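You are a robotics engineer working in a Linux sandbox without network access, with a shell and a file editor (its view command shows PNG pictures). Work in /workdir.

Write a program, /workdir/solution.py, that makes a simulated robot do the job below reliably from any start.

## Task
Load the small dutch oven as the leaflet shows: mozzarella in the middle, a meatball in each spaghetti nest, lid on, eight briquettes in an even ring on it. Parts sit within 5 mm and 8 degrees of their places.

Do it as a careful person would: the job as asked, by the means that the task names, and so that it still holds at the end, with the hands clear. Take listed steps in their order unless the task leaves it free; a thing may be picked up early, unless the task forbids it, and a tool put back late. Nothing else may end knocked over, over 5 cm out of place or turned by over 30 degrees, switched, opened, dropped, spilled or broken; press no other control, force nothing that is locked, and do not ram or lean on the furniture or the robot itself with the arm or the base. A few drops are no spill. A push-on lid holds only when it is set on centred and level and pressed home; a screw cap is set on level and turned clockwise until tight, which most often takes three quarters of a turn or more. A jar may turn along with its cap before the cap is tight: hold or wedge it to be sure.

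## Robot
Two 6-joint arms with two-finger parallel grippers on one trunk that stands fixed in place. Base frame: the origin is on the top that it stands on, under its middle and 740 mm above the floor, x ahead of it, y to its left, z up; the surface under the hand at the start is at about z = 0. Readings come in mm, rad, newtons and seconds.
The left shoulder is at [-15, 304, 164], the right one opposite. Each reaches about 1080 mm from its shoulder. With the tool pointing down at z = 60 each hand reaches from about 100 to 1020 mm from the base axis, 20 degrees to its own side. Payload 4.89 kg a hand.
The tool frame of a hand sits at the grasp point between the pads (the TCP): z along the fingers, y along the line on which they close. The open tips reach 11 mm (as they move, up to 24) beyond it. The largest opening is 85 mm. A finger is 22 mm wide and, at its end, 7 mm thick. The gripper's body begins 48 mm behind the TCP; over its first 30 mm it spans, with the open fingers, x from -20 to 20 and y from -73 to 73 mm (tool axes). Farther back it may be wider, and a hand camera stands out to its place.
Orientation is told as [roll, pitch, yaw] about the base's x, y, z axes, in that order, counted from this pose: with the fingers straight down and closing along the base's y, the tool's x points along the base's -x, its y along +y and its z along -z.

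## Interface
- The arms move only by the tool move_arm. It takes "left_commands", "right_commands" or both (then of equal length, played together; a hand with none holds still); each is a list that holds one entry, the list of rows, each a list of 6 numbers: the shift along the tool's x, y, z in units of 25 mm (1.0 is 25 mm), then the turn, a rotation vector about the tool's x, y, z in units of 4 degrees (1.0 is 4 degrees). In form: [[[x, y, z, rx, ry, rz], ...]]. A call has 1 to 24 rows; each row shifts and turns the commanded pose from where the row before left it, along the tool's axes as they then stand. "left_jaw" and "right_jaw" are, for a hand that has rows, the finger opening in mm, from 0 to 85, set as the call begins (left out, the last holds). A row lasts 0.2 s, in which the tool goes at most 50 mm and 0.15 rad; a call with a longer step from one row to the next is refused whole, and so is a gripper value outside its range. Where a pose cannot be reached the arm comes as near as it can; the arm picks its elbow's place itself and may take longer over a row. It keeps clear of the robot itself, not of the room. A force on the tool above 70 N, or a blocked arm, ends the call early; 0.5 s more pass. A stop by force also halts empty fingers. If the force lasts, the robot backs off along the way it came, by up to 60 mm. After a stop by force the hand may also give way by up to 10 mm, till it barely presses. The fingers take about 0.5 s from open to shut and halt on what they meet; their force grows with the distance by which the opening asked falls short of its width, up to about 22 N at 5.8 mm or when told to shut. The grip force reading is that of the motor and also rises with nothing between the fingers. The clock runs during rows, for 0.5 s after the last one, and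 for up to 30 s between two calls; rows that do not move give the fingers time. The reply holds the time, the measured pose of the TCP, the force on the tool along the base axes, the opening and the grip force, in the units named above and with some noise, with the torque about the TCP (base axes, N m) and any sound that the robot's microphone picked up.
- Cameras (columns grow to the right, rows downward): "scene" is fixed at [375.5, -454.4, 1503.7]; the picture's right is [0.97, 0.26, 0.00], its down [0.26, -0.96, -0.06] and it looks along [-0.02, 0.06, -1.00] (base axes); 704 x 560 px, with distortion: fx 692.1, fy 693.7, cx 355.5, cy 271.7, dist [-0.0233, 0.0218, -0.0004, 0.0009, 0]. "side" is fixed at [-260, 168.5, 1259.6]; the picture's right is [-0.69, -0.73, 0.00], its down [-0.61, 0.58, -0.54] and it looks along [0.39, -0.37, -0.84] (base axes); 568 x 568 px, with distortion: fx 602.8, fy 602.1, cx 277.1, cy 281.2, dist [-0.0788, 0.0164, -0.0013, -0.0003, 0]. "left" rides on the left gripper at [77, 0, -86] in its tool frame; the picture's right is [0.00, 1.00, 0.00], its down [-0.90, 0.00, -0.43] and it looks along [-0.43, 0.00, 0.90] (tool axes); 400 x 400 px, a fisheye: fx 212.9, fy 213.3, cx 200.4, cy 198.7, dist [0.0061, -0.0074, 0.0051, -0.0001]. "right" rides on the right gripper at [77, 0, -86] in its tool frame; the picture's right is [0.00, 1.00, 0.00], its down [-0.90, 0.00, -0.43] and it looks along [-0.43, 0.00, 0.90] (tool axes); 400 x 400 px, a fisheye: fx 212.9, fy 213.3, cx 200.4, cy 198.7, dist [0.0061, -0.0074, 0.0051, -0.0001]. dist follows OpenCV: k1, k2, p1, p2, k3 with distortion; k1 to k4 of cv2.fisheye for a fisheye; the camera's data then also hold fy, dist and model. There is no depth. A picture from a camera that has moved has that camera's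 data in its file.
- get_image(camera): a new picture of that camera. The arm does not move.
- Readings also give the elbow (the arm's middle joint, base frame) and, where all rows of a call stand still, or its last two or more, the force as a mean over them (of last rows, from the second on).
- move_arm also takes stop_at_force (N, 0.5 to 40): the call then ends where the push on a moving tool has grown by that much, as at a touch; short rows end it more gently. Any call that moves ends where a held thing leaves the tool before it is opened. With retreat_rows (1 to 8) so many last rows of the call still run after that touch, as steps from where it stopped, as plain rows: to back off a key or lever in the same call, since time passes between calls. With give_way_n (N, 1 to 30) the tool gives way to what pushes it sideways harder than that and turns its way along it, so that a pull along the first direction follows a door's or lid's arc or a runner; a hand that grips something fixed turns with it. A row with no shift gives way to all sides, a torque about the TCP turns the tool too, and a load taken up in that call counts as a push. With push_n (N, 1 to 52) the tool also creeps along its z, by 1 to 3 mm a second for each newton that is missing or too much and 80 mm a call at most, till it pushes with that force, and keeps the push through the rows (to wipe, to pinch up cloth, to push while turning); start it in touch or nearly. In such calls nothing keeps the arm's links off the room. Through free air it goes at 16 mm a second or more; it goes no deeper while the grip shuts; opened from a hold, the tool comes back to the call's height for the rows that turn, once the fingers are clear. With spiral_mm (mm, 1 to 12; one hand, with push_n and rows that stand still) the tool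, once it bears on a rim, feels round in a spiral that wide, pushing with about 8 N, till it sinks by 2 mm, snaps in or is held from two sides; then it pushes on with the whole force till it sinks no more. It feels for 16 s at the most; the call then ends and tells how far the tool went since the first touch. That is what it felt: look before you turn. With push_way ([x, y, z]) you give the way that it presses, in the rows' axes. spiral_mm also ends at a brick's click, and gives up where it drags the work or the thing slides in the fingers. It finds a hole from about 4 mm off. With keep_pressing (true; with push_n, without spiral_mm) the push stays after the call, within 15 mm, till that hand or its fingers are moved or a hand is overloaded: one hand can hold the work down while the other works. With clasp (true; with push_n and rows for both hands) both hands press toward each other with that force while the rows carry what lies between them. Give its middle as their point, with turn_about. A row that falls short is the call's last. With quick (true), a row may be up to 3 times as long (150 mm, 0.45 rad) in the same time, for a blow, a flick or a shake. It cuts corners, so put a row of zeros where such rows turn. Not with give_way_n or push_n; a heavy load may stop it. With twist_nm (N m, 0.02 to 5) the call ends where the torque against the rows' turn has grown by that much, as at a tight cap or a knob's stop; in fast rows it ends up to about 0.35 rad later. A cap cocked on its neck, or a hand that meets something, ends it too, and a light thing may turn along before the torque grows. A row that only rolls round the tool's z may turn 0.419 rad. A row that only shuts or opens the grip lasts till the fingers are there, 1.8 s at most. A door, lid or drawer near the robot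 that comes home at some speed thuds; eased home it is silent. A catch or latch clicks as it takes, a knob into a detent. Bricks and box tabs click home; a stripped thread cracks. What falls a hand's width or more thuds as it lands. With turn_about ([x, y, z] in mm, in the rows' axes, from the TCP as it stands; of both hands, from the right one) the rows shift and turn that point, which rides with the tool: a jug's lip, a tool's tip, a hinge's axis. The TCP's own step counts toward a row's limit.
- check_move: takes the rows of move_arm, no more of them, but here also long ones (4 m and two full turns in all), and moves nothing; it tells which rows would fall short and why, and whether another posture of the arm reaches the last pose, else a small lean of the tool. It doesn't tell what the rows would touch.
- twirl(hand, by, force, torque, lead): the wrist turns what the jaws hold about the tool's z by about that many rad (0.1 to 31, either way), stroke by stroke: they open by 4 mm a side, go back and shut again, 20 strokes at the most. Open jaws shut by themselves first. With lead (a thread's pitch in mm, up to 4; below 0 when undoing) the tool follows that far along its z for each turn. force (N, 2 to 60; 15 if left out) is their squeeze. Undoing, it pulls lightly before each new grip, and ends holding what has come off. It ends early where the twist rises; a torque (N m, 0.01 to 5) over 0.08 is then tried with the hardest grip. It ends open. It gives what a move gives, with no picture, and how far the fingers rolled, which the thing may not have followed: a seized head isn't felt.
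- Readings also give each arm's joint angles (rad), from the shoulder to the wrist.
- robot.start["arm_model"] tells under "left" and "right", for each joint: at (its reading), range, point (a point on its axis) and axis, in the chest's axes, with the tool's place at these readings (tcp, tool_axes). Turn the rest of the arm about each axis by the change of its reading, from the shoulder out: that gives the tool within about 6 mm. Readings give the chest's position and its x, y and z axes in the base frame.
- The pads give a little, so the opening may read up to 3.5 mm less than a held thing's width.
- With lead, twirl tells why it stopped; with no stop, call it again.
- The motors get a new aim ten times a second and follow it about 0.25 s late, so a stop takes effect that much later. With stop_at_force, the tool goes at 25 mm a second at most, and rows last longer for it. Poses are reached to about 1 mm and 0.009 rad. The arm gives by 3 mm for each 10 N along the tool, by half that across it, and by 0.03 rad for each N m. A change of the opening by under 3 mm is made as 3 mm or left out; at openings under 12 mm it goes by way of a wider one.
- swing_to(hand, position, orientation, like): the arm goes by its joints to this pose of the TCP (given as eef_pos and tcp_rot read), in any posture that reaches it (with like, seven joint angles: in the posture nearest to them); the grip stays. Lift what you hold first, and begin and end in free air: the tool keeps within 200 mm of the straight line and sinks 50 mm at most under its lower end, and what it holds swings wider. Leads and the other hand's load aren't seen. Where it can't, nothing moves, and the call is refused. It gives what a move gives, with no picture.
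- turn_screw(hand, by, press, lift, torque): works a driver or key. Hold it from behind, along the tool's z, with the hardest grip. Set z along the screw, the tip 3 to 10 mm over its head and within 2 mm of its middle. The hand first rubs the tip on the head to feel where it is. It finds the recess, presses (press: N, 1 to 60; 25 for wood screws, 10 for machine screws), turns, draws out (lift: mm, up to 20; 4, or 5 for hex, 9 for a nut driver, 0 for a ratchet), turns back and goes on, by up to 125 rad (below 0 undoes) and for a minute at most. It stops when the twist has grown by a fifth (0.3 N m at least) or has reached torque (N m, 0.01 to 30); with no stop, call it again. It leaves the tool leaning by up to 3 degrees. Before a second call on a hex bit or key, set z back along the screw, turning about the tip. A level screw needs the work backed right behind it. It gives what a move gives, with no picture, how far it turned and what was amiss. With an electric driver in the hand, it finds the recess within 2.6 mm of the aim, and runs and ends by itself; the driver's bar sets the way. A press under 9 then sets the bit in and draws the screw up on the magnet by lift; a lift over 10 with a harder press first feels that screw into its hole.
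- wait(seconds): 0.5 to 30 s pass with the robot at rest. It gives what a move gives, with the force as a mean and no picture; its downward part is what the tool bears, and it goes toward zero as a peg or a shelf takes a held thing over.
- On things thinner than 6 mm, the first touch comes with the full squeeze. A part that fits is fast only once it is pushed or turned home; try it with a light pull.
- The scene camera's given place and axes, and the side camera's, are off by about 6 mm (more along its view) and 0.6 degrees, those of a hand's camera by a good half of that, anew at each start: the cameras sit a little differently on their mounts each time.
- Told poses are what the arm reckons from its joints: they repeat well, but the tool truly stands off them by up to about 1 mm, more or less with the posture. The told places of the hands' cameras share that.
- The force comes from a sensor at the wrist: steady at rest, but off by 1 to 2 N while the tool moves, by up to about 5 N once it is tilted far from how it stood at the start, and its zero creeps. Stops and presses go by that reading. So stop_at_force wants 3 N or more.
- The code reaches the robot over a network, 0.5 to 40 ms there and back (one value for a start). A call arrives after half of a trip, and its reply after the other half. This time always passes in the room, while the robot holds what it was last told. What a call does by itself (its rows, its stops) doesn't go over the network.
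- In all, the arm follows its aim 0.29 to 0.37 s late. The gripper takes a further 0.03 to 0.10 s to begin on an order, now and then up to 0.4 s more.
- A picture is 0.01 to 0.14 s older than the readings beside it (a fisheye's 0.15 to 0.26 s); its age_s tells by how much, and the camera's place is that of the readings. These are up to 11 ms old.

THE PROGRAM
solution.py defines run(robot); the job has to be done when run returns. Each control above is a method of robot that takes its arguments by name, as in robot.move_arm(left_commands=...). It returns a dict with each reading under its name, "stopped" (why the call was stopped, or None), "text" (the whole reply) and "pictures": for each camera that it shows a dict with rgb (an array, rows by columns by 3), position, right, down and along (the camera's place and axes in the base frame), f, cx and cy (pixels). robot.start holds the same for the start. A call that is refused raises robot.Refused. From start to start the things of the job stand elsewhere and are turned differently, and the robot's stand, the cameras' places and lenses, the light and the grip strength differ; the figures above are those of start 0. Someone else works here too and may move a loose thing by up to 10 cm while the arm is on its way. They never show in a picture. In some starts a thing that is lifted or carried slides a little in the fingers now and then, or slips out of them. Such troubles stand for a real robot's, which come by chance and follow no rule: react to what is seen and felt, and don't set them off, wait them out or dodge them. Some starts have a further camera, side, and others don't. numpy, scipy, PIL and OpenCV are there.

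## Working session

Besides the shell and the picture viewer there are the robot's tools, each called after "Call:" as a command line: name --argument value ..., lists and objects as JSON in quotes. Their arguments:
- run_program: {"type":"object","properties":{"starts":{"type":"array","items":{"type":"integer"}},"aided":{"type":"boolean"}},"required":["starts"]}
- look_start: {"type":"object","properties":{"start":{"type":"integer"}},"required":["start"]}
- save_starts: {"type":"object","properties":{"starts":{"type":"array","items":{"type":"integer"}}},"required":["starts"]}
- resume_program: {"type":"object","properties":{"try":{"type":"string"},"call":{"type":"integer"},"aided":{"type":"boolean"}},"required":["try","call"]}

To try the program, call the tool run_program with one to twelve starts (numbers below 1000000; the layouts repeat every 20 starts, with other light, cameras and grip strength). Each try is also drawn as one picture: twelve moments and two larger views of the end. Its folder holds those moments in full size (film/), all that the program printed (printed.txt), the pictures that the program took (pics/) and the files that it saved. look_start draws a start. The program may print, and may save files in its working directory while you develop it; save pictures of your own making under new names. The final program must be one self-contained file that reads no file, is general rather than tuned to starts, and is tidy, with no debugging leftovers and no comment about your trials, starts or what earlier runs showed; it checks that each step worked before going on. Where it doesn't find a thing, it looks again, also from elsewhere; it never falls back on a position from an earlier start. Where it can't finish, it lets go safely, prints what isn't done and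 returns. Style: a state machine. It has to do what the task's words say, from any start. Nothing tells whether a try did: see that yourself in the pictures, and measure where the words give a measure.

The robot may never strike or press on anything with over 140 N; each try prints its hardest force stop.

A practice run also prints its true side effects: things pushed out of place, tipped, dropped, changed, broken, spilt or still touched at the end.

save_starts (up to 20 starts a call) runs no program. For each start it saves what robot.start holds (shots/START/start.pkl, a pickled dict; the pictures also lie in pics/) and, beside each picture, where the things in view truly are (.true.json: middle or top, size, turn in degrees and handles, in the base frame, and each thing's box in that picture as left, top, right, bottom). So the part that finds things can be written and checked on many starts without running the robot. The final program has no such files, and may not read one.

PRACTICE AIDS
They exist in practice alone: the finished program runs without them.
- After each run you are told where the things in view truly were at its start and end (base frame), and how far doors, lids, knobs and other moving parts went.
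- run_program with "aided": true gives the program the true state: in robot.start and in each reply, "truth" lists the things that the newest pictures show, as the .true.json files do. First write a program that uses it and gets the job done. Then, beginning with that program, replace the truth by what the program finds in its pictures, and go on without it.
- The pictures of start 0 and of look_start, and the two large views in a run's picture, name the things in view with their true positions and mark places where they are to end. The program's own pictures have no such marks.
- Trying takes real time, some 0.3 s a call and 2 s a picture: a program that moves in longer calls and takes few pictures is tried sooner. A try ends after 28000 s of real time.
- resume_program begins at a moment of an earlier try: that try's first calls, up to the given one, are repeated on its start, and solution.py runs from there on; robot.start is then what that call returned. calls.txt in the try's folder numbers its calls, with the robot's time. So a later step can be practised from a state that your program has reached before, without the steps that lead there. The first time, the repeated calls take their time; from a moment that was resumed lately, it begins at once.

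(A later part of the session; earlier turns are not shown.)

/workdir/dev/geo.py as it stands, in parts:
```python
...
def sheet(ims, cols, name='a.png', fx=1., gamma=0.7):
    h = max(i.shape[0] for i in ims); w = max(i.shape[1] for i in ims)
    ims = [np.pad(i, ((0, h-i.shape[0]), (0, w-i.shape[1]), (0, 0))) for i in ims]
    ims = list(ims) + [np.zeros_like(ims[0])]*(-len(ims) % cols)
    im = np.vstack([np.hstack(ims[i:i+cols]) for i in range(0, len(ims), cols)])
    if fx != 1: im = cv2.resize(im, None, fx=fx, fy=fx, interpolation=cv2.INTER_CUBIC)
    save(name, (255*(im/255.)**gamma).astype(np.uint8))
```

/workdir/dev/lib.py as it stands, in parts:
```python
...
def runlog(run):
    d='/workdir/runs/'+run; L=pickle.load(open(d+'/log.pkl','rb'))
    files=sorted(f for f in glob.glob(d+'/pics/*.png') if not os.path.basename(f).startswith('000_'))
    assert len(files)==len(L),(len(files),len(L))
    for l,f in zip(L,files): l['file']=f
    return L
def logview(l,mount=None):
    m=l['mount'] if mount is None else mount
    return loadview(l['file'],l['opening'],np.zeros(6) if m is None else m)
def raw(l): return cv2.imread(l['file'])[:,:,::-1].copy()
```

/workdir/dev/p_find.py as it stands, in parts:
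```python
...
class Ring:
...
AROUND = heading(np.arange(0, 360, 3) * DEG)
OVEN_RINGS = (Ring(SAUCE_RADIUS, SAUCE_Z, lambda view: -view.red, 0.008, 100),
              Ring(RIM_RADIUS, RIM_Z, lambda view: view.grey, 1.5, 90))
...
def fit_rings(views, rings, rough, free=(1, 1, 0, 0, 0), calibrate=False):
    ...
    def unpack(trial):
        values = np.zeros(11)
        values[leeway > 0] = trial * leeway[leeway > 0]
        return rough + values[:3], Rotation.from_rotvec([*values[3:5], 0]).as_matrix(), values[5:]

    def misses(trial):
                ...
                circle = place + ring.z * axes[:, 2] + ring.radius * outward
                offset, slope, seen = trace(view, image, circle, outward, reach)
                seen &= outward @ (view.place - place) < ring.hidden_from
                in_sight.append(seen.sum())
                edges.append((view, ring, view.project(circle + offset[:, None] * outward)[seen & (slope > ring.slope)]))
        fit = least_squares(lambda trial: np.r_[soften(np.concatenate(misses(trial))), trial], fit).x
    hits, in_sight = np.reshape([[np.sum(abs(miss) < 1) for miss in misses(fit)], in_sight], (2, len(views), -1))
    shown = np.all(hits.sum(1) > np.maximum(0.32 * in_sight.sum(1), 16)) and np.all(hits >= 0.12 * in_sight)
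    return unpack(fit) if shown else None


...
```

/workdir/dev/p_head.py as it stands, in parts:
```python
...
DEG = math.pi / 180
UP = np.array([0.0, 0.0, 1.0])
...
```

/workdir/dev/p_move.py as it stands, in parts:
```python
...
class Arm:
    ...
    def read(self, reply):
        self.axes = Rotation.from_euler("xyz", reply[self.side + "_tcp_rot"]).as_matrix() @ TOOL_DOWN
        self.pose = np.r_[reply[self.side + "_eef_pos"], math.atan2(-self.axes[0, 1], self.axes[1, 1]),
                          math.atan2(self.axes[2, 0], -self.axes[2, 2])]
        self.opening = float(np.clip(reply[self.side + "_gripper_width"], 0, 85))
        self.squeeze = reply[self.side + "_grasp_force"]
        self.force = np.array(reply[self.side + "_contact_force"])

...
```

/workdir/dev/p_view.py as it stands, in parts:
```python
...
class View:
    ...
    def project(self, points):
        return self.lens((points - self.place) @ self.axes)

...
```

```bash
cd /workdir/dev; cat tail.py lib.py ed.py tr.sh
```

```text
# ================================================================ DEV
import pickle, time, traceback
CHEAT = __CHEAT__
_T = dict(truth=None, log=[], out=open("trace.txt", "w"), job=None, state=None, time=0, n=0)
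_K = {'mozz': MOZZARELLA, 'nest': NEST, 'meat': MEATBALL, 'briq': BRIQUETTE, 'lid': LID}
np.set_printoptions(precision=1, suppress=True, linewidth=200)
def _p(*a): print(*a, file=_T['out'], flush=True)
def _true(kind): return [t for t in _T['truth'] or [] if any(n in t['name'] and k is kind for n, k in _K.items())]
def _err(spot):
    ts = _true(spot.kind)
    if not ts: return '(no truth)'
    t = min(ts, key=lambda t: apart(np.array(t['centre']), spot.place))
    d = spot.place - np.array([*t['centre'][:2], t['foot_top_z'][0]])
    return '%s%s%s' % (d, ' y%.0f' % (wrap(spot.yaw - t['yaw'] * DEG, spot.kind.period) / DEG) if spot.kind.period else '', ' TILT%d' % t['tilt'] if t['tilt'] > 2 else '')
class _Robot:
    def __init__(s, r): s.r = r; s.start = r.start; s.Refused = r.Refused
    def __getattr__(s, name):
        def call(**k):
            rep = getattr(s.r, name)(**k); _T['n'] += 1
            _T['time'] = rep.get('time_s', _T['time'])
            if name == 'get_image':
                _T['truth'] = rep.get('truth'); j = _T['job']; a = j.arm if j.arm.side == k['camera'] else j.arm.other
                _T['log'].append(dict(cam=k['camera'], opening=a.opening, mount=a.mount, truth=_T['truth'], state=_T['state'], n=_T['n'], pose=a.pose.copy(),
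                                      oven=j.room.oven and (j.room.oven.place.copy(), j.room.oven.yaw), thing=j.thing and (j.thing.kind.name, j.thing.place.copy(), j.thing.yaw)))
                _p('    pic', len(_T['log']) - 1, 'call', _T['n'], k['camera'], a.pose[:3], a.pose[3:] / DEG)
            elif name == 'move_arm':
                side = 'left' if 'left_commands' in k else 'right'
                if rep['stopped'] or 'stop_at_force' in k or side + '_jaw' in k and k[side + '_jaw'] < 85 or 'ound' in rep['text']:
                    _p('     ', _T['n'], 'jaw %.1f' % k[side + '_jaw'] if side + '_jaw' in k else 'rows %d' % len(k[side + '_commands'][0]), np.array(rep[side + '_eef_pos']), 'F', np.array(rep[side + '_contact_force']),
                       'w', rep[side + '_gripper_width'], 'g', rep[side + '_grasp_force'], (rep['stopped'] or '')[:70], rep['text'][rep['text'].find('ound') - 1:][:70] if 'ound' in rep['text'] else '')
            elif name == 'check_move' and 'short' in rep['text']: _p('      check:', rep['text'][:200])
            return rep
        return call
def _wrap(name):
    f = getattr(Job, name)
    def g(self):
        _T['state'] = name; t0 = time.process_time()
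        _p('%s t=%.0f call=%d %s %s' % (name.upper(), _T['time'], _T['n'], self.arm.side, self.goal.kind.name if self.goal else ''))
        try: return f(self)
        except Snag as e: _p('   SNAG', e); raise
        finally:
            if name in ('approach', 'pick') and self.thing: _p('   thing', self.thing.place, 'q%.2f' % self.thing.match, 'err', _err(self.thing))
            if name == 'measure': _p('   measured oven', self.room.oven.place, '%.1f' % (self.room.oven.yaw / DEG), 'mount', self.arm.mount is not None and np.r_[self.arm.mount[:3], self.arm.mount[3:] / DEG].round(2).tolist())
            if name == 'survey' and 'n' in CHEAT:
                ask = {0: 48, 1: 46.5, 2: 45, 3: 42}[int(round(self.robot.start['pictures']['scene']['f'] * 10)) % 4]; print('nest ask', ask)
                for g in NEST.grips: object.__setattr__(g, 'shut', ask)
            if name == 'inspect':
                _p('   oven', self.room.oven.place, '%.1f' % (self.room.oven.yaw / DEG), 'done', len(self.done), 'cpu %.1f' % (time.process_time() - t0))
                for t in self.room.things:
                    if self.room.on_oven(t) and (t.place[2] > 50 or not self.room.covered()):
                        gs = min((self.goal_of(s) for s in range(len(PLAN)) if PLAN[s][0] is t.kind), key=lambda g: apart(g.place, t.place))
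                        _p('     ', t.kind.name[:4], 'off goal', t.place - gs.place, '%.0f' % (wrap(t.yaw - gs.yaw, t.kind.period) / DEG) if t.kind.period else '', 'q%.2f' % t.match, 'err', _err(t), 'tilt %.1f' % (t.tilt / DEG) if t.tilt else '')
    setattr(Job, name, g)
for _s in State:
    if _s is not State.END: _wrap(_s.name.lower())
_scan = Job.scan
def _scan2(self, view, centre, reach, renew=True):
    _scan(self, view, centre, reach, renew)
    room = self.room
    if 'b' in CHEAT and room.covered() and renew:
        for t in _true(BRIQUETTE):
            p = np.array(t['centre'], float)
            if p[2] > 100:
                room.things = [x for x in room.things if not (x.kind is BRIQUETTE and apart(x.place, p) < 30)]
                room.add(room.stand(BRIQUETTE, p, t['yaw'] * DEG))
        room.things = [x for x in room.things if not (x.kind is BRIQUETTE and x.place[2] > 100 and x.match < 1)]
    if _T['truth'] is not None and renew:
        for t in room.things:
            ts = _true(t.kind)
            if apart(t.place, centre) < reach and room.shows(view, t) and not any(apart(np.array(x['centre']), t.place) < 10 for x in ts): _p('   GHOST', t.kind.name, t.place, 'q%.2f' % t.match)
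    if reach > 200: _p('   known', dict(Counter(t.kind.name[:4] for t in room.things)))
Job.scan = _scan2
_fl = fit_lid
def fit_lid(views, rough):
    r = _fl(views, rough)
    if _T['state'] in ('place', 'pick'): _p('   lid fit', r and (r.place, round(r.tilt / DEG, 1), round(r.yaw / DEG, 1)), [(t['centre'], t['tilt'], t['yaw']) for t in _true(LID)])
    return r
_sv = Arm.view
def _view(self):
    v = _sv(self); j = _T['job']
    if self.load and self.load is not LID and _true(self.load):
        t = min(_true(self.load), key=lambda t: length(np.array(t['centre']) - self.pose[:3])); pose = grip_poses(Spot(np.zeros(3), 0, self.load), j.held[0], [0], np.array([j.held[1]]))[0, 0]
        _p('   in hand', (np.array(t['centre']) - self.pose[:3]) @ self.axes - (UP * self.load.height / 2 - pose[:3]) @ tool_axes(pose), 'tilt', t['tilt'], 'yaw %.0f' % (wrap(t['yaw'] * DEG - self.pose[3], math.pi / 2) / DEG) if self.load.period else '')
    return v
Arm.view = _view
def run(robot):
    job = _T['job'] = Job(_Robot(robot))
    try: job.run()
    except Exception: _p(traceback.format_exc()); print(traceback.format_exc()[-600:])
    print('time %.0f calls %d pics %d cpu %.0f snags %d' % (_T['time'], _T['n'], len(_T['log']), time.process_time(), job.snags), 'retries', {k: v for k, v in job.tries.items() if v > 1})
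    pickle.dump(_T['log'], open('log.pkl', 'wb'))
import os, sys, json, pickle, glob
for _p in ('p_head','p_view','p_kit','p_find','p_arm','p_room','p_move','p_job'):
    _f='/workdir/dev/'+_p+'.py'
    if os.path.exists(_f): exec(compile(open(_f).read(),_f,'exec'))
from geo import start, truth, save, sheet, runpics
def loadview(path, opening=None, mount=np.zeros(6)):
    d=json.load(open(path[:-4]+'.json')); d['rgb']=cv2.imread(path)[:,:,::-1].copy(); return View(d,opening,mount)
def startviews(s):
    st=start(s); return {k:View(p, 85 if k in('left','right') else None) for k,p in st['pictures'].items()}
def top(v,c,hx,hy,step): 
    im,seen=v.sample(v.rgb,level_grid(np.array(c,float),hx,hy,step)); return im.clip(0,255).astype(np.uint8)[::-1,::-1].copy()
def runlog(run):
    d='/workdir/runs/'+run; L=pickle.load(open(d+'/log.pkl','rb'))
    files=sorted(f for f in glob.glob(d+'/pics/*.png') if not os.path.basename(f).startswith('000_'))
    assert len(files)==len(L),(len(files),len(L))
    for l,f in zip(L,files): l['file']=f
    return L
def logview(l,mount=None):
    m=l['mount'] if mount is None else mount
    return loadview(l['file'],l['opening'],np.zeros(6) if m is None else m)
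def raw(l): return cv2.imread(l['file'])[:,:,::-1].copy()
def sub(f,*pairs):
    s=open(f).read()
    for a,b in zip(pairs[::2],pairs[1::2]):
        assert s.count(a)==1,(f,a,s.count(a)); s=s.replace(a,b)
    open(f,'w').write(s)
def between(f,a,b):
    s=open(f).read(); i=s.index(a); return s[i:s.index(b,i)]
#!/bin/bash
# tr.sh run regex before after
grep -n -B${3:-6} -A${4:-6} -E "$2" /workdir/runs/$1/trace.txt | cut -c1-${5:-175}
```

```bash
cd /workdir/runs; for s in 28 30 34 35; do echo "== $s"; head -24 013_start$s/trace.txt | cut -c1-150; grep -c . 013_start$s/trace.txt; grep -n "SNAG" 013_start$s/trace.txt | head -3; done
```

```text
== 28
SURVEY t=0 call=0 right 
MEASURE t=0 call=0 right 
    pic 0 call 6 right [ 383.5 -515.1  307.8] [-15.   13.1]
    pic 1 call 9 right [ 317.  -453.2  156.8] [90.  13.1]
   SNAG the oven isn't where it was
   measured oven [ 317.1 -509.8    0. ] 0.0 mount False
RECOVER t=13 call=9 right 
INSPECT t=15 call=10 right 
   oven [ 317.1 -509.8    0. ] 0.0 done 0 cpu 0.0
MEASURE t=15 call=10 right 
    pic 2 call 14 right [ 317.4 -565.8  308. ] [-90.  13.]
    pic 3 call 17 right [ 350.  -459.5  157.8] [45.  13.1]
   SNAG the oven isn't where it was
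   measured oven [ 329.3 -499.3    0. ] 0.0 mount False
RECOVER t=27 call=17 right 
INSPECT t=28 call=18 right 
   oven [ 329.3 -499.3    0. ] 0.0 done 0 cpu 0.0
MEASURE t=28 call=18 right 
    pic 4 call 22 right [ 328.1 -500.1  313.5] [180.    0.3]
    pic 5 call 25 right [ 329.2 -552.7  157.3] [-75.1  13.2]
   SNAG the oven isn't where it was
   measured oven [ 314.5 -499.     0. ] 0.0 mount False
RECOVER t=41 call=25 right 
INSPECT t=43 call=26 right 
253
5:   SNAG the oven isn't where it was
13:   SNAG the oven isn't where it was
21:   SNAG the oven isn't where it was
== 30
SURVEY t=0 call=0 right 
MEASURE t=0 call=0 right 
    pic 0 call 5 right [375.8  -0.4 308.2] [ 0.2 13. ]
    pic 1 call 8 right [264.7  28.6 156.8] [149.5  13.1]
   SNAG the oven isn't where it was
   measured oven [323.7  -0.7   0. ] 0.0 mount False
RECOVER t=11 call=8 right 
INSPECT t=12 call=9 right 
   oven [323.7  -0.7   0. ] 0.0 done 0 cpu 0.0
MEASURE t=12 call=9 right 
    pic 2 call 13 right [309.3 -54.2 307.7] [-104.8   13.2]
   SNAG the oven isn't where it was
   measured oven [316.    7.4   0. ] 0.0 mount False
RECOVER t=22 call=13 right 
INSPECT t=23 call=14 right 
   oven [316.    7.4   0. ] 0.0 done 0 cpu 0.0
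MEASURE t=23 call=14 right 
    pic 3 call 18 right [330.3  61.5 307.5] [74.8 13.2]
    pic 4 call 21 right [356.5 -42.7 156.9] [-45.2  12.9]
   SNAG the oven isn't where it was
   measured oven [322.4   1.6   0. ] 0.0 mount False
RECOVER t=35 call=21 right 
INSPECT t=36 call=22 right 
   oven [322.4   1.6   0. ] 0.0 done 0 cpu 0.0
241
5:   SNAG the oven isn't where it was
12:   SNAG the oven isn't where it was
20:   SNAG the oven isn't where it was
== 34
SURVEY t=0 call=0 right 
MEASURE t=0 call=0 right 
    pic 0 call 6 right [ 378.4 -509.3  308. ] [-15.   13.3]
    pic 1 call 9 right [ 319.3 -443.4  157.5] [89.9 13.2]
    pic 2 call 12 right [ 310.1 -376.2  218. ] [105.2  12.8]
   SNAG the oven isn't where it was
   measured oven [ 325.5 -499.3    0. ] 0.0 mount False
RECOVER t=16 call=12 right 
INSPECT t=17 call=13 right 
   oven [ 325.5 -499.3    0. ] 0.0 done 0 cpu 0.0
MEASURE t=17 call=13 right 
    pic 3 call 17 right [ 310.6 -552.5  307.8] [-105.3   13.1]
   SNAG the oven isn't where it was
   measured oven [ 325.5 -499.3    0. ] 0.0 mount False
RECOVER t=25 call=17 right 
INSPECT t=27 call=18 right 
   oven [ 325.5 -499.3    0. ] 0.0 done 0 cpu 0.0
MEASURE t=27 call=18 right 
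    pic 4 call 21 right [ 324.6 -499.5  313.6] [-179.9   -0.1]
   SNAG the oven isn't where it was
   measured oven [ 325.5 -499.3    0. ] 0.0 mount False
RECOVER t=30 call=21 right 
INSPECT t=32 call=22 right 
   oven [ 325.5 -499.3    0. ] 0.0 done 0 cpu 0.0
239
6:   SNAG the oven isn't where it was
13:   SNAG the oven isn't where it was
20:   SNAG the oven isn't where it was
== 35
SURVEY t=0 call=0 right 
MEASURE t=0 call=0 right 
    pic 0 call 5 right [390.3   5.5 307.8] [ 0.1 12.9]
    pic 1 call 8 right [272.9  22.5 157.1] [150.1  12.9]
   measured oven [321.1  -4.    0. ] 0.0 mount False
INSPECT t=11 call=8 right 
   oven [321.1  -4.    0. ] 0.0 done 0 cpu 0.0
      lid off goal [-7.1 36.8 -3.5] -75 q1.00 err [ 55.  329.7  95.5] y-82 tilt 22.6
MEASURE t=11 call=8 right 
    pic 2 call 12 right [306.2 -58.7 346.2] [-105.    13.2]
    pic 3 call 16 right [330.9  60.9 196. ] [74.4 13.1]
    pic 4 call 19 right [338.5 124.9 256.2] [75.4 13. ]
   SNAG the oven isn't where it was
   measured oven [324.8   0.7   0. ] 0.0 mount False
RECOVER t=30 call=19 right 
INSPECT t=31 call=20 right 
   oven [324.8   0.7   0. ] 0.0 done 0 cpu 0.0
      lid off goal [-7.1 36.8 -3.5] -75 q1.00 err [ 58.7 334.4  95.5] y-82 tilt 22.6
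MEASURE t=31 call=20 right 
    pic 5 call 23 right [352.  -47.7 345.6] [-60.3  13.1]
   SNAG the oven isn't where it was
   measured oven [314.1   4.6   0. ] 0.0 mount False
RECOVER t=36 call=23 right 
INSPECT t=38 call=24 right 
295
13:   SNAG the oven isn't where it was
21:   SNAG the oven isn't where it was
31:   SNAG the oven isn't where it was
```

```bash
cd /workdir/dev; cat t41.py; echo ------; cat t42.py; echo; cat geo.py | head -60
```

```text
from lib import *
np.set_printoptions(precision=2, suppress=True, linewidth=200)
for run in sys.argv[1:]:
    E={}
    for l in runlog(run):
        lid=[t for t in l['truth'] or [] if 'lid' in t['name'] and t['centre'][2]==124]
        if l['state'] not in('inspect','place','measure') or not lid or l['mount'] is None: continue
        v=logview(l); P=at_height(lid[0]['centre'],99)
        r=[fit_rings([v],R,P+[1,1,0]) for R in (LID_RINGS,LID_RINGS[1:])]
        E.setdefault((l['cam'],l['state']),[]).append(np.concatenate([(f[0]-P)[:2] if f else [np.nan]*2 for f in r]))
    for k,e in E.items(): e=np.array(e); print(run,k,len(e),'fail',np.isnan(e).sum(0)[::2],'mean',np.nanmean(e,0),'sd',np.nanstd(e,0))
------
from lib import *
import inspect, lib
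np.set_printoptions(precision=2, suppress=True, linewidth=200)
src=open('p_find.py').read(); a=src.index('def fit_rings'); b=src.index('def find_ears')
f=src[a:b].replace("outward, edges = AROUND @ axes.T, []","outward, edges, vis = AROUND @ axes.T, [], []").replace("                edges.append(","                vis.append(np.sum(seen & (outward @ (view.place - place) < ring.hidden_from)))\n                edges.append(").replace("return unpack(fit) if hits.mean(1).min() > 22 else None","return unpack(fit),hits[0],np.array(vis)")
exec(f.replace('def fit_rings','def fr'))
rng=np.random.default_rng(0); S={}
for run in sys.argv[1:]:
    for i,l in enumerate(runlog(run)):
        if l['state'] not in('inspect','place','measure') or l['mount'] is None or apart(l['pose'],l['oven'][0])>120: continue
        lid=[t for t in l['truth'] or [] if 'lid' in t['name'] and t['centre'][2]>100]
        if lid and lid[0]['centre'][2]!=124: continue
        v=logview(l); R,P=(LID_RINGS,at_height(l['oven'][0],99)) if lid else (OVEN_RINGS,l['oven'][0])
        f,h,vis=fr([v],R,P); S.setdefault((l['state'],bool(lid),1),[]).append([h.sum(),h.sum()/vis.sum(),apart(f[0],P)])
        if h.sum()<50 or apart(f[0],P)>2.5: print(run,i,l['state'],bool(lid),h,vis,(f[0]-P)[:2])
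        Q=P+heading(np.array(rng.uniform(0,7)))*rng.uniform(30,100); f,h,vis=fr([v],R,Q)
        if apart(f[0],P)>4: S.setdefault((l['state'],bool(lid),0),[]).append([h.sum(),h.sum()/max(vis.sum(),1),apart(f[0],Q)])
for k,e in sorted(S.items()): e=np.array(e); print(k,len(e),'min',e.min(0),'med',np.median(e,0),'max',e.max(0))

import json, pickle, numpy as np, cv2
from scipy.spatial.transform import Rotation as Rot
R0 = np.diag([-1., 1., -1.])
def rpy2R(rpy): return Rot.from_euler('xyz', rpy).as_matrix() @ R0
class Cam:
    def __init__(s, d, rgb=None):
        s.p = np.array(d['position'], float)
        R = np.array([d['right'], d['down'], d['along']], float).T
        u, _, vt = np.linalg.svd(R); s.R = u @ vt
        s.f = np.array([d['f'], d.get('fy', d['f'])]); s.c = np.array([d['cx'], d['cy']])
        s.k = np.array(d.get('dist', [0]*5), float); s.fish = d.get('model') == 'fisheye'
        s.rgb = d.get('rgb', rgb); s.d = d
    def proj(s, P):
        P = np.asarray(P, float); q = (P - s.p) @ s.R
        if s.fish:
            r = np.hypot(q[..., 0], q[..., 1]) + 1e-9; t = np.arctan2(r, q[..., 2]); t2 = t*t
            td = t*(1 + t2*(s.k[0] + t2*(s.k[1] + t2*(s.k[2] + t2*s.k[3]))))
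            xy = q[..., :2]*(td/r)[..., None]
        else:
            x = q[..., 0]/q[..., 2]; y = q[..., 1]/q[..., 2]; r2 = x*x+y*y
            k1, k2, p1, p2, k3 = s.k; g = 1 + r2*(k1 + r2*(k2 + r2*k3))
            xy = np.stack([x*g + 2*p1*x*y + p2*(r2+2*x*x), y*g + p1*(r2+2*y*y) + 2*p2*x*y], -1)
        return xy*s.f + s.c
    def ray(s, uv):
        xy = (np.asarray(uv, float) - s.c)/s.f
        if s.fish:
            td = np.linalg.norm(xy, axis=-1) + 1e-12; t = td.copy()
            for _ in range(8):
                t2 = t*t; t = td/(1 + t2*(s.k[0] + t2*(s.k[1] + t2*(s.k[2] + t2*s.k[3]))))
            q = np.concatenate([xy*(np.sin(t)/td)[..., None], np.cos(t)[..., None]], -1)
        else:
            x, y = xy[..., 0].copy(), xy[..., 1].copy(); k1, k2, p1, p2, k3 = s.k
            for _ in range(8):
                r2 = x*x+y*y; g = 1 + r2*(k1 + r2*(k2 + r2*k3))
                x, y = (xy[..., 0] - 2*p1*x*y - p2*(r2+2*x*x))/g, (xy[..., 1] - p1*(r2+2*y*y) - 2*p2*x*y)/g
            q = np.stack([x, y, np.ones_like(x)], -1); q /= np.linalg.norm(q, axis=-1, keepdims=True)
        return q @ s.R.T
    def onz(s, uv, z):
        d = s.ray(uv); return s.p + d*((z - s.p[2])/d[..., 2])[..., None]
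def loadpic(path):
    return Cam(json.load(open(path[:-4] + '.json')), cv2.imread(path)[:, :, ::-1].copy())
def start(s): return pickle.load(open(f'/workdir/shots/{s}/start.pkl', 'rb'))
def truth(s):
    import glob
    T = {}
    for f in glob.glob(f'/workdir/shots/{s}/pics/*.true.json'):
        for t in json.load(open(f))['things']: T[(t['name'], tuple(t['centre']))] = t
    return list(T.values())
def tri(obs):
    A = np.zeros((3, 3)); b = np.zeros(3)
    for c, uv in obs:
        d = c.ray(np.array(uv, float)); M = np.eye(3) - np.outer(d, d); A += M; b += M @ c.p
    return np.linalg.solve(A, b)
def topview(c, x0, x1, y0, y1, z, res):
    X, Y = np.meshgrid(np.arange(x1, x0, -res), np.arange(y1, y0, -res), indexing='ij')
    uv = c.proj(np.stack([X, Y, np.full_like(X, z, dtype=float)], -1)).astype(np.float32)
    return cv2.remap(c.rgb, uv[..., 0], uv[..., 1], cv2.INTER_CUBIC)
def save(name, im): cv2.imwrite('/workdir/pics/' + name, np.ascontiguousarray(im[:, :, ::-1]) if im.ndim == 3 else im)
def runpics(run, cam='right'):
    import glob
```

```bash
cd /workdir/dev; cat > t43.py <<'EOF'
from lib import *
ims=[]
for s in (28,30,34,35,24,26):
    L=runlog(f'013_start{s}')
    ims+= [raw(L[0]),raw(L[1])]
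sheet(ims,4,1.0,1.0)
EOF
python t43.py; sed -n 60,90p geo.py
```

```text
    import glob
    return sorted(glob.glob(f'/workdir/runs/{run}*/pics/*_{cam}.png'))
def sheet(ims, cols, name='a.png', fx=1., gamma=0.7):
    h = max(i.shape[0] for i in ims); w = max(i.shape[1] for i in ims)
    ims = [np.pad(i, ((0, h-i.shape[0]), (0, w-i.shape[1]), (0, 0))) for i in ims]
    ims = list(ims) + [np.zeros_like(ims[0])]*(-len(ims) % cols)
    im = np.vstack([np.hstack(ims[i:i+cols]) for i in range(0, len(ims), cols)])
    if fx != 1: im = cv2.resize(im, None, fx=fx, fy=fx, interpolation=cv2.INTER_CUBIC)
    save(name, (255*(im/255.)**gamma).astype(np.uint8))Traceback (most recent call last):
  File "/workdir/dev/t43.py", line 6, in <module>
    sheet(ims,4,1.0,1.0)
    ~~~~~^^^^^^^^^^^^^^^
  File "/workdir/dev/geo.py", line 68, in sheet
    save(name, (255*(im/255.)**gamma).astype(np.uint8))
    ~~~~^^^^^^^^^^^^^^^^^^^^^^^^^^^^^^^^^^^^^^^^^^^^^^^
  File "/workdir/dev/geo.py", line 58, in save
    def save(name, im): cv2.imwrite('/workdir/pics/' + name, np.ascontiguousarray(im[:, :, ::-1]) if im.ndim == 3 else im)
                                    ~~~~~~~~~~~~~~~~~^~~~~~
TypeError: can only concatenate str (not "float") to str
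```

View /workdir/pics/a.png

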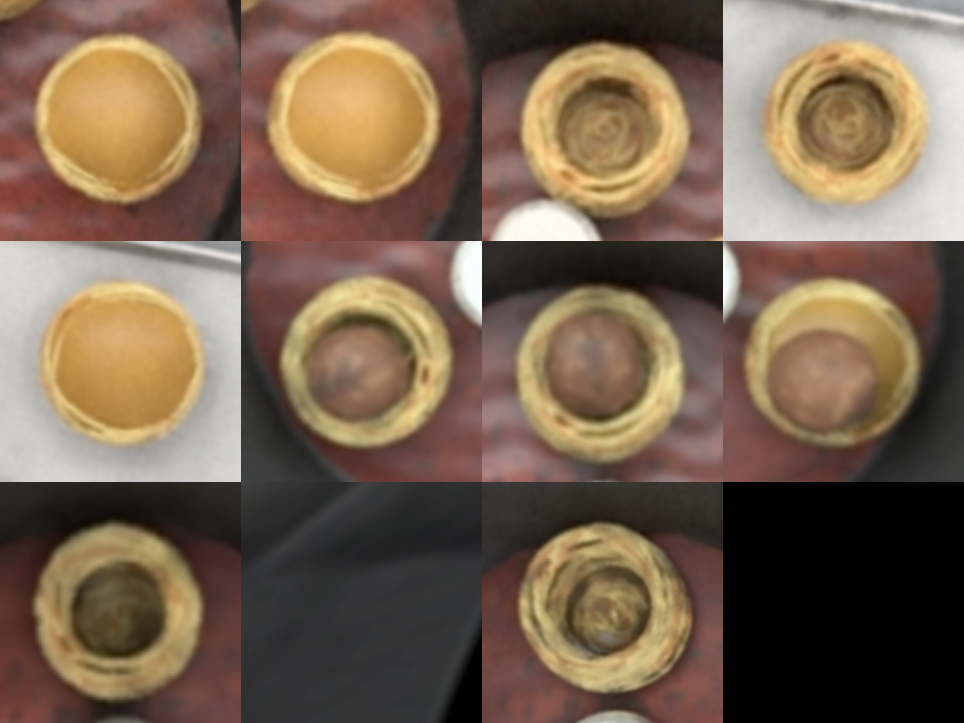

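```bash
cd /workdir/dev; sed -i 's/sheet(ims,4,1.0,1.0)/sheet(ims,4,gamma=0.8)/' t43.py; python t43.py
```

```text
(no output)
```

View /workdir/pics/a.png

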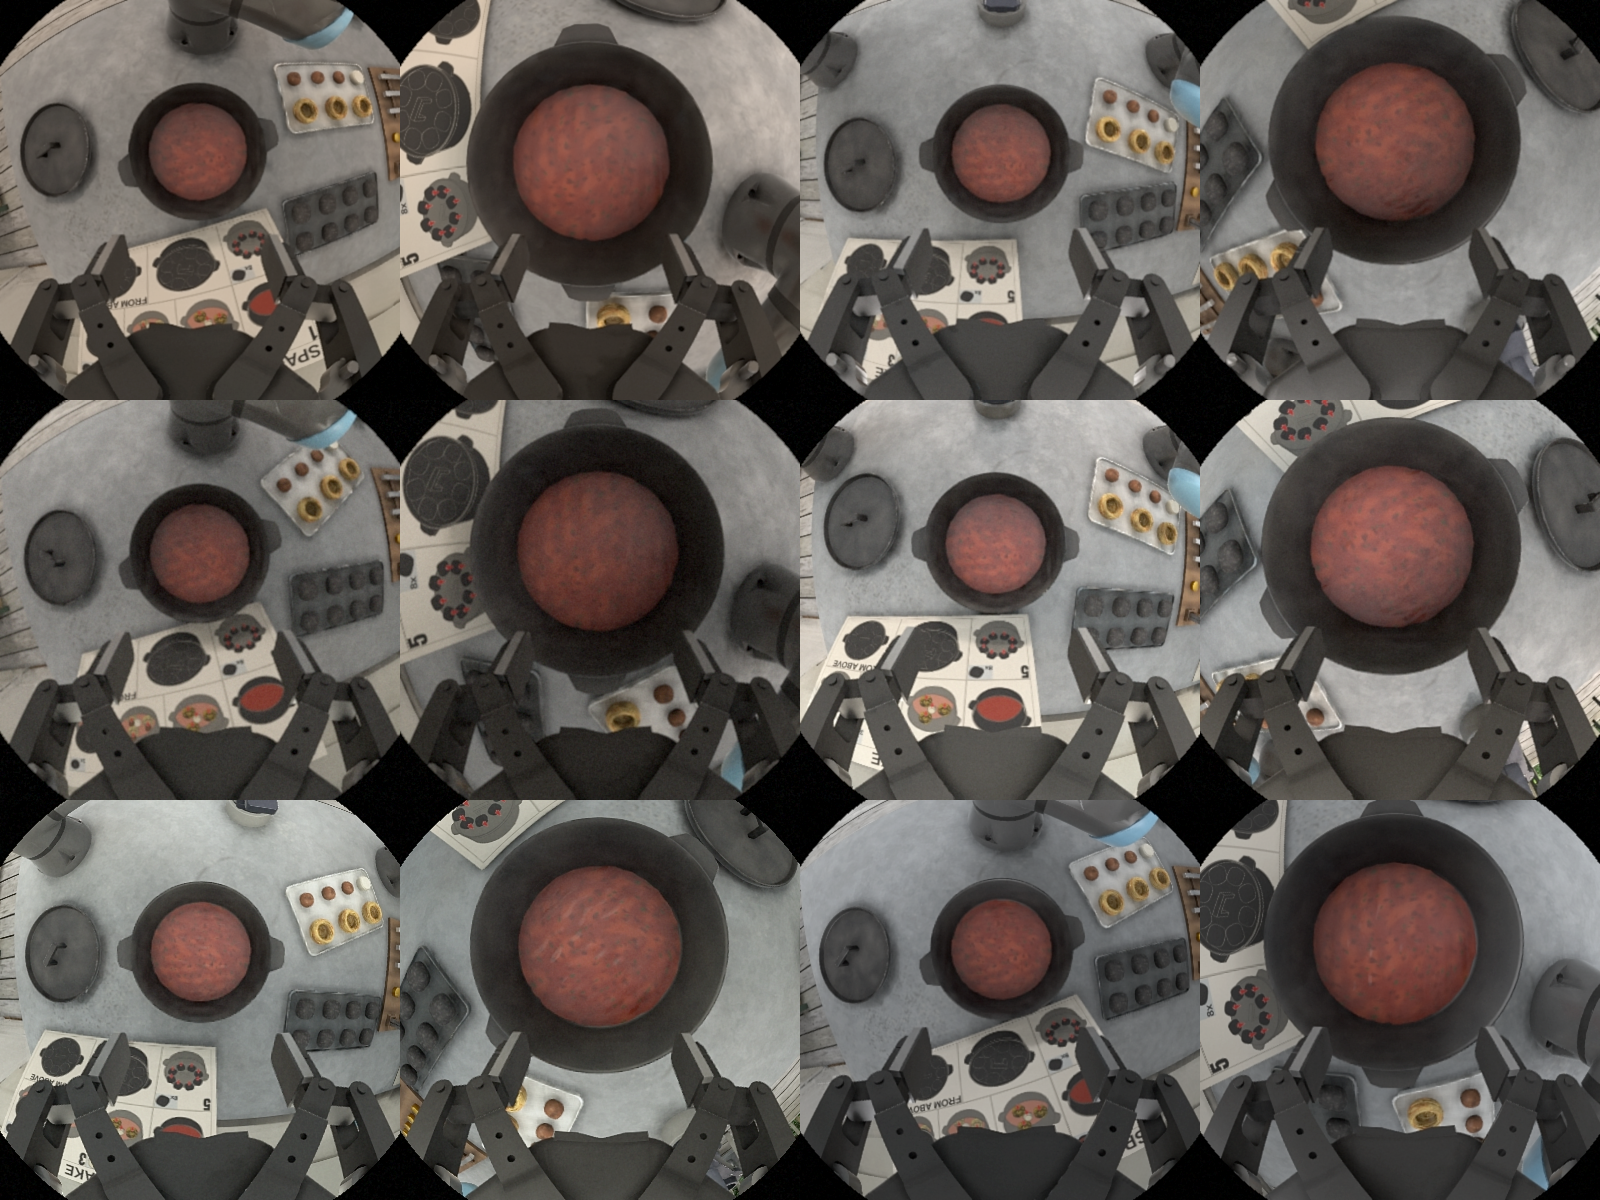

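```bash
cd /workdir/dev; cat > t44.py <<'EOF'
from lib import *
np.set_printoptions(precision=2, suppress=True, linewidth=200)
src=open('p_find.py').read(); a=src.index('def fit_rings'); b=src.index('def find_ears')
f=src[a:b].replace("return unpack(fit) if shown else None","return unpack(fit),hits,in_sight,edges,misses(fit),shown")
exec(f.replace('def fit_rings','def fr'))
ims=[]
for s in (28,30,34,35,24,26):
    L=runlog(f'013_start{s}')
    for n in (1,2):
        vs=[logview(l) for l in L[:n]]
        (P,ax,m),h,ins,edges,miss,ok=fr(vs,OVEN_RINGS,L[n-1]['oven'][0],calibrate=True)
        print(s,n,'rough',L[n-1]['oven'][0],P,m[:3],m[3:]/DEG,h.tolist(),ins.tolist(),[len(e[2]) for e in edges],[round(float(np.median(x)),1) if len(x) else None for x in miss],ok)
    if s in(28,30,34):
      for l,v in zip(L,vs):
        im=cv2.resize(raw(l),None,fx=2,fy=2,interpolation=cv2.INTER_CUBIC)
        for vv,r,px in edges:
            if vv is v:
                for p in v.project(P+UP*r.z+AROUND*r.radius): cv2.circle(im,tuple(((p+.25)*2).round().astype(int)),1,(0,255,0),-1)
                for p in px: cv2.circle(im,tuple(((p+.25)*2).round().astype(int)),1,(255,255,0),-1)
        ims.append(im[:600,100:700])
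sheet(ims,3,gamma=0.8)
EOF
python t44.py
```

```text
28 1 rough [ 330. -500.    0.] [ 317.12 -509.77    0.  ] [ 0.08  1.26 -5.51] [ 1.21 -1.32 -0.29] [[17, 107]] [[120, 120]] [63, 120] [1.6, -0.3] True
28 2 rough [ 317.12 -509.77    0.  ] [ 323.39 -498.03    0.  ] [ 6.99  3.65 -5.11] [ 1.13 -0.34 -0.08] [[14, 102], [28, 87]] [[120, 120], [120, 105]] [54, 120, 116, 105] [1.3, -0.3, 1.6, -0.2] False
30 1 rough [320.   0.   0.] [312.77   0.94   0.  ] [-0.    0.73 -3.12] [1.61 0.01 0.  ] [[16, 105]] [[120, 120]] [66, 120] [1.3, -0.3] True
30 2 rough [312.77   0.94   0.  ] [324.3   1.4   0. ] [-2.67  4.46 -1.91] [0.34 0.52 0.11] [[5, 105], [28, 91]] [[120, 120], [120, 110]] [68, 120, 120, 110] [1.7, -0.4, 1.7, -0.3] False
34 1 rough [ 325. -495.    0.] [ 318.07 -499.11    0.  ] [ 0.03 -0.01  0.2 ] [ 1.21 -0.58 -0.13] [[16, 99]] [[120, 120]] [67, 120] [1.4, -0.3] True
34 2 rough [ 318.07 -499.11    0.  ] [ 325.53 -499.32    0.  ] [0.69 4.48 1.65] [ 0.8  -0.43 -0.1 ] [[16, 84], [32, 82]] [[120, 120], [120, 107]] [67, 120, 120, 100] [1.3, -0.5, 1.5, -0.3] True
35 1 rough [335.   5.   0.] [321.12  -4.05   0.  ] [ 0.04 -1.29  6.15] [-0.03 -0.27 -0.06] [[35, 51]] [[120, 120]] [101, 115] [1.5, -0.8] True
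35 2 rough [321.12  -4.05   0.  ] [324.73   0.92   0.  ] [2.32 5.4  5.08] [0.3  0.16 0.02] [[8, 76], [20, 87]] [[120, 120], [120, 108]] [91, 116, 120, 108] [1.8, -0.2, 1.6, -0.5] False
24 1 rough [322.89 -98.97   0.  ] [319.82 -97.81   0.  ] [-0.   -0.72  3.31] [0.68 0.32 0.07] [[15, 105]] [[120, 120]] [120, 120] [1.8, -0.3] True
24 2 rough [319.82 -97.81   0.  ] [326.05 -99.61   0.  ] [-3.56  0.83  3.05] [-0.13  0.61  0.14] [[20, 107], [68, 95]] [[120, 120], [120, 107]] [120, 120, 120, 107] [2.0, -0.1, 0.9, -0.4] True
26 1 rough [ 325. -500.    0.] [ 315.19 -494.6     0.  ] [-0.01 -1.17  5.6 ] [0.85 0.38 0.08] [[31, 85]] [[120, 120]] [120, 120] [1.8, -0.6] True
26 2 rough [ 315.19 -494.6     0.  ] [ 325.92 -500.12    0.  ] [-4.02  6.57  6.34] [0.15 0.64 0.13] [[25, 96], [67, 61]] [[120, 120], [120, 109]] [120, 120, 120, 109] [2.0, -0.3, 0.8, -0.6] True
```

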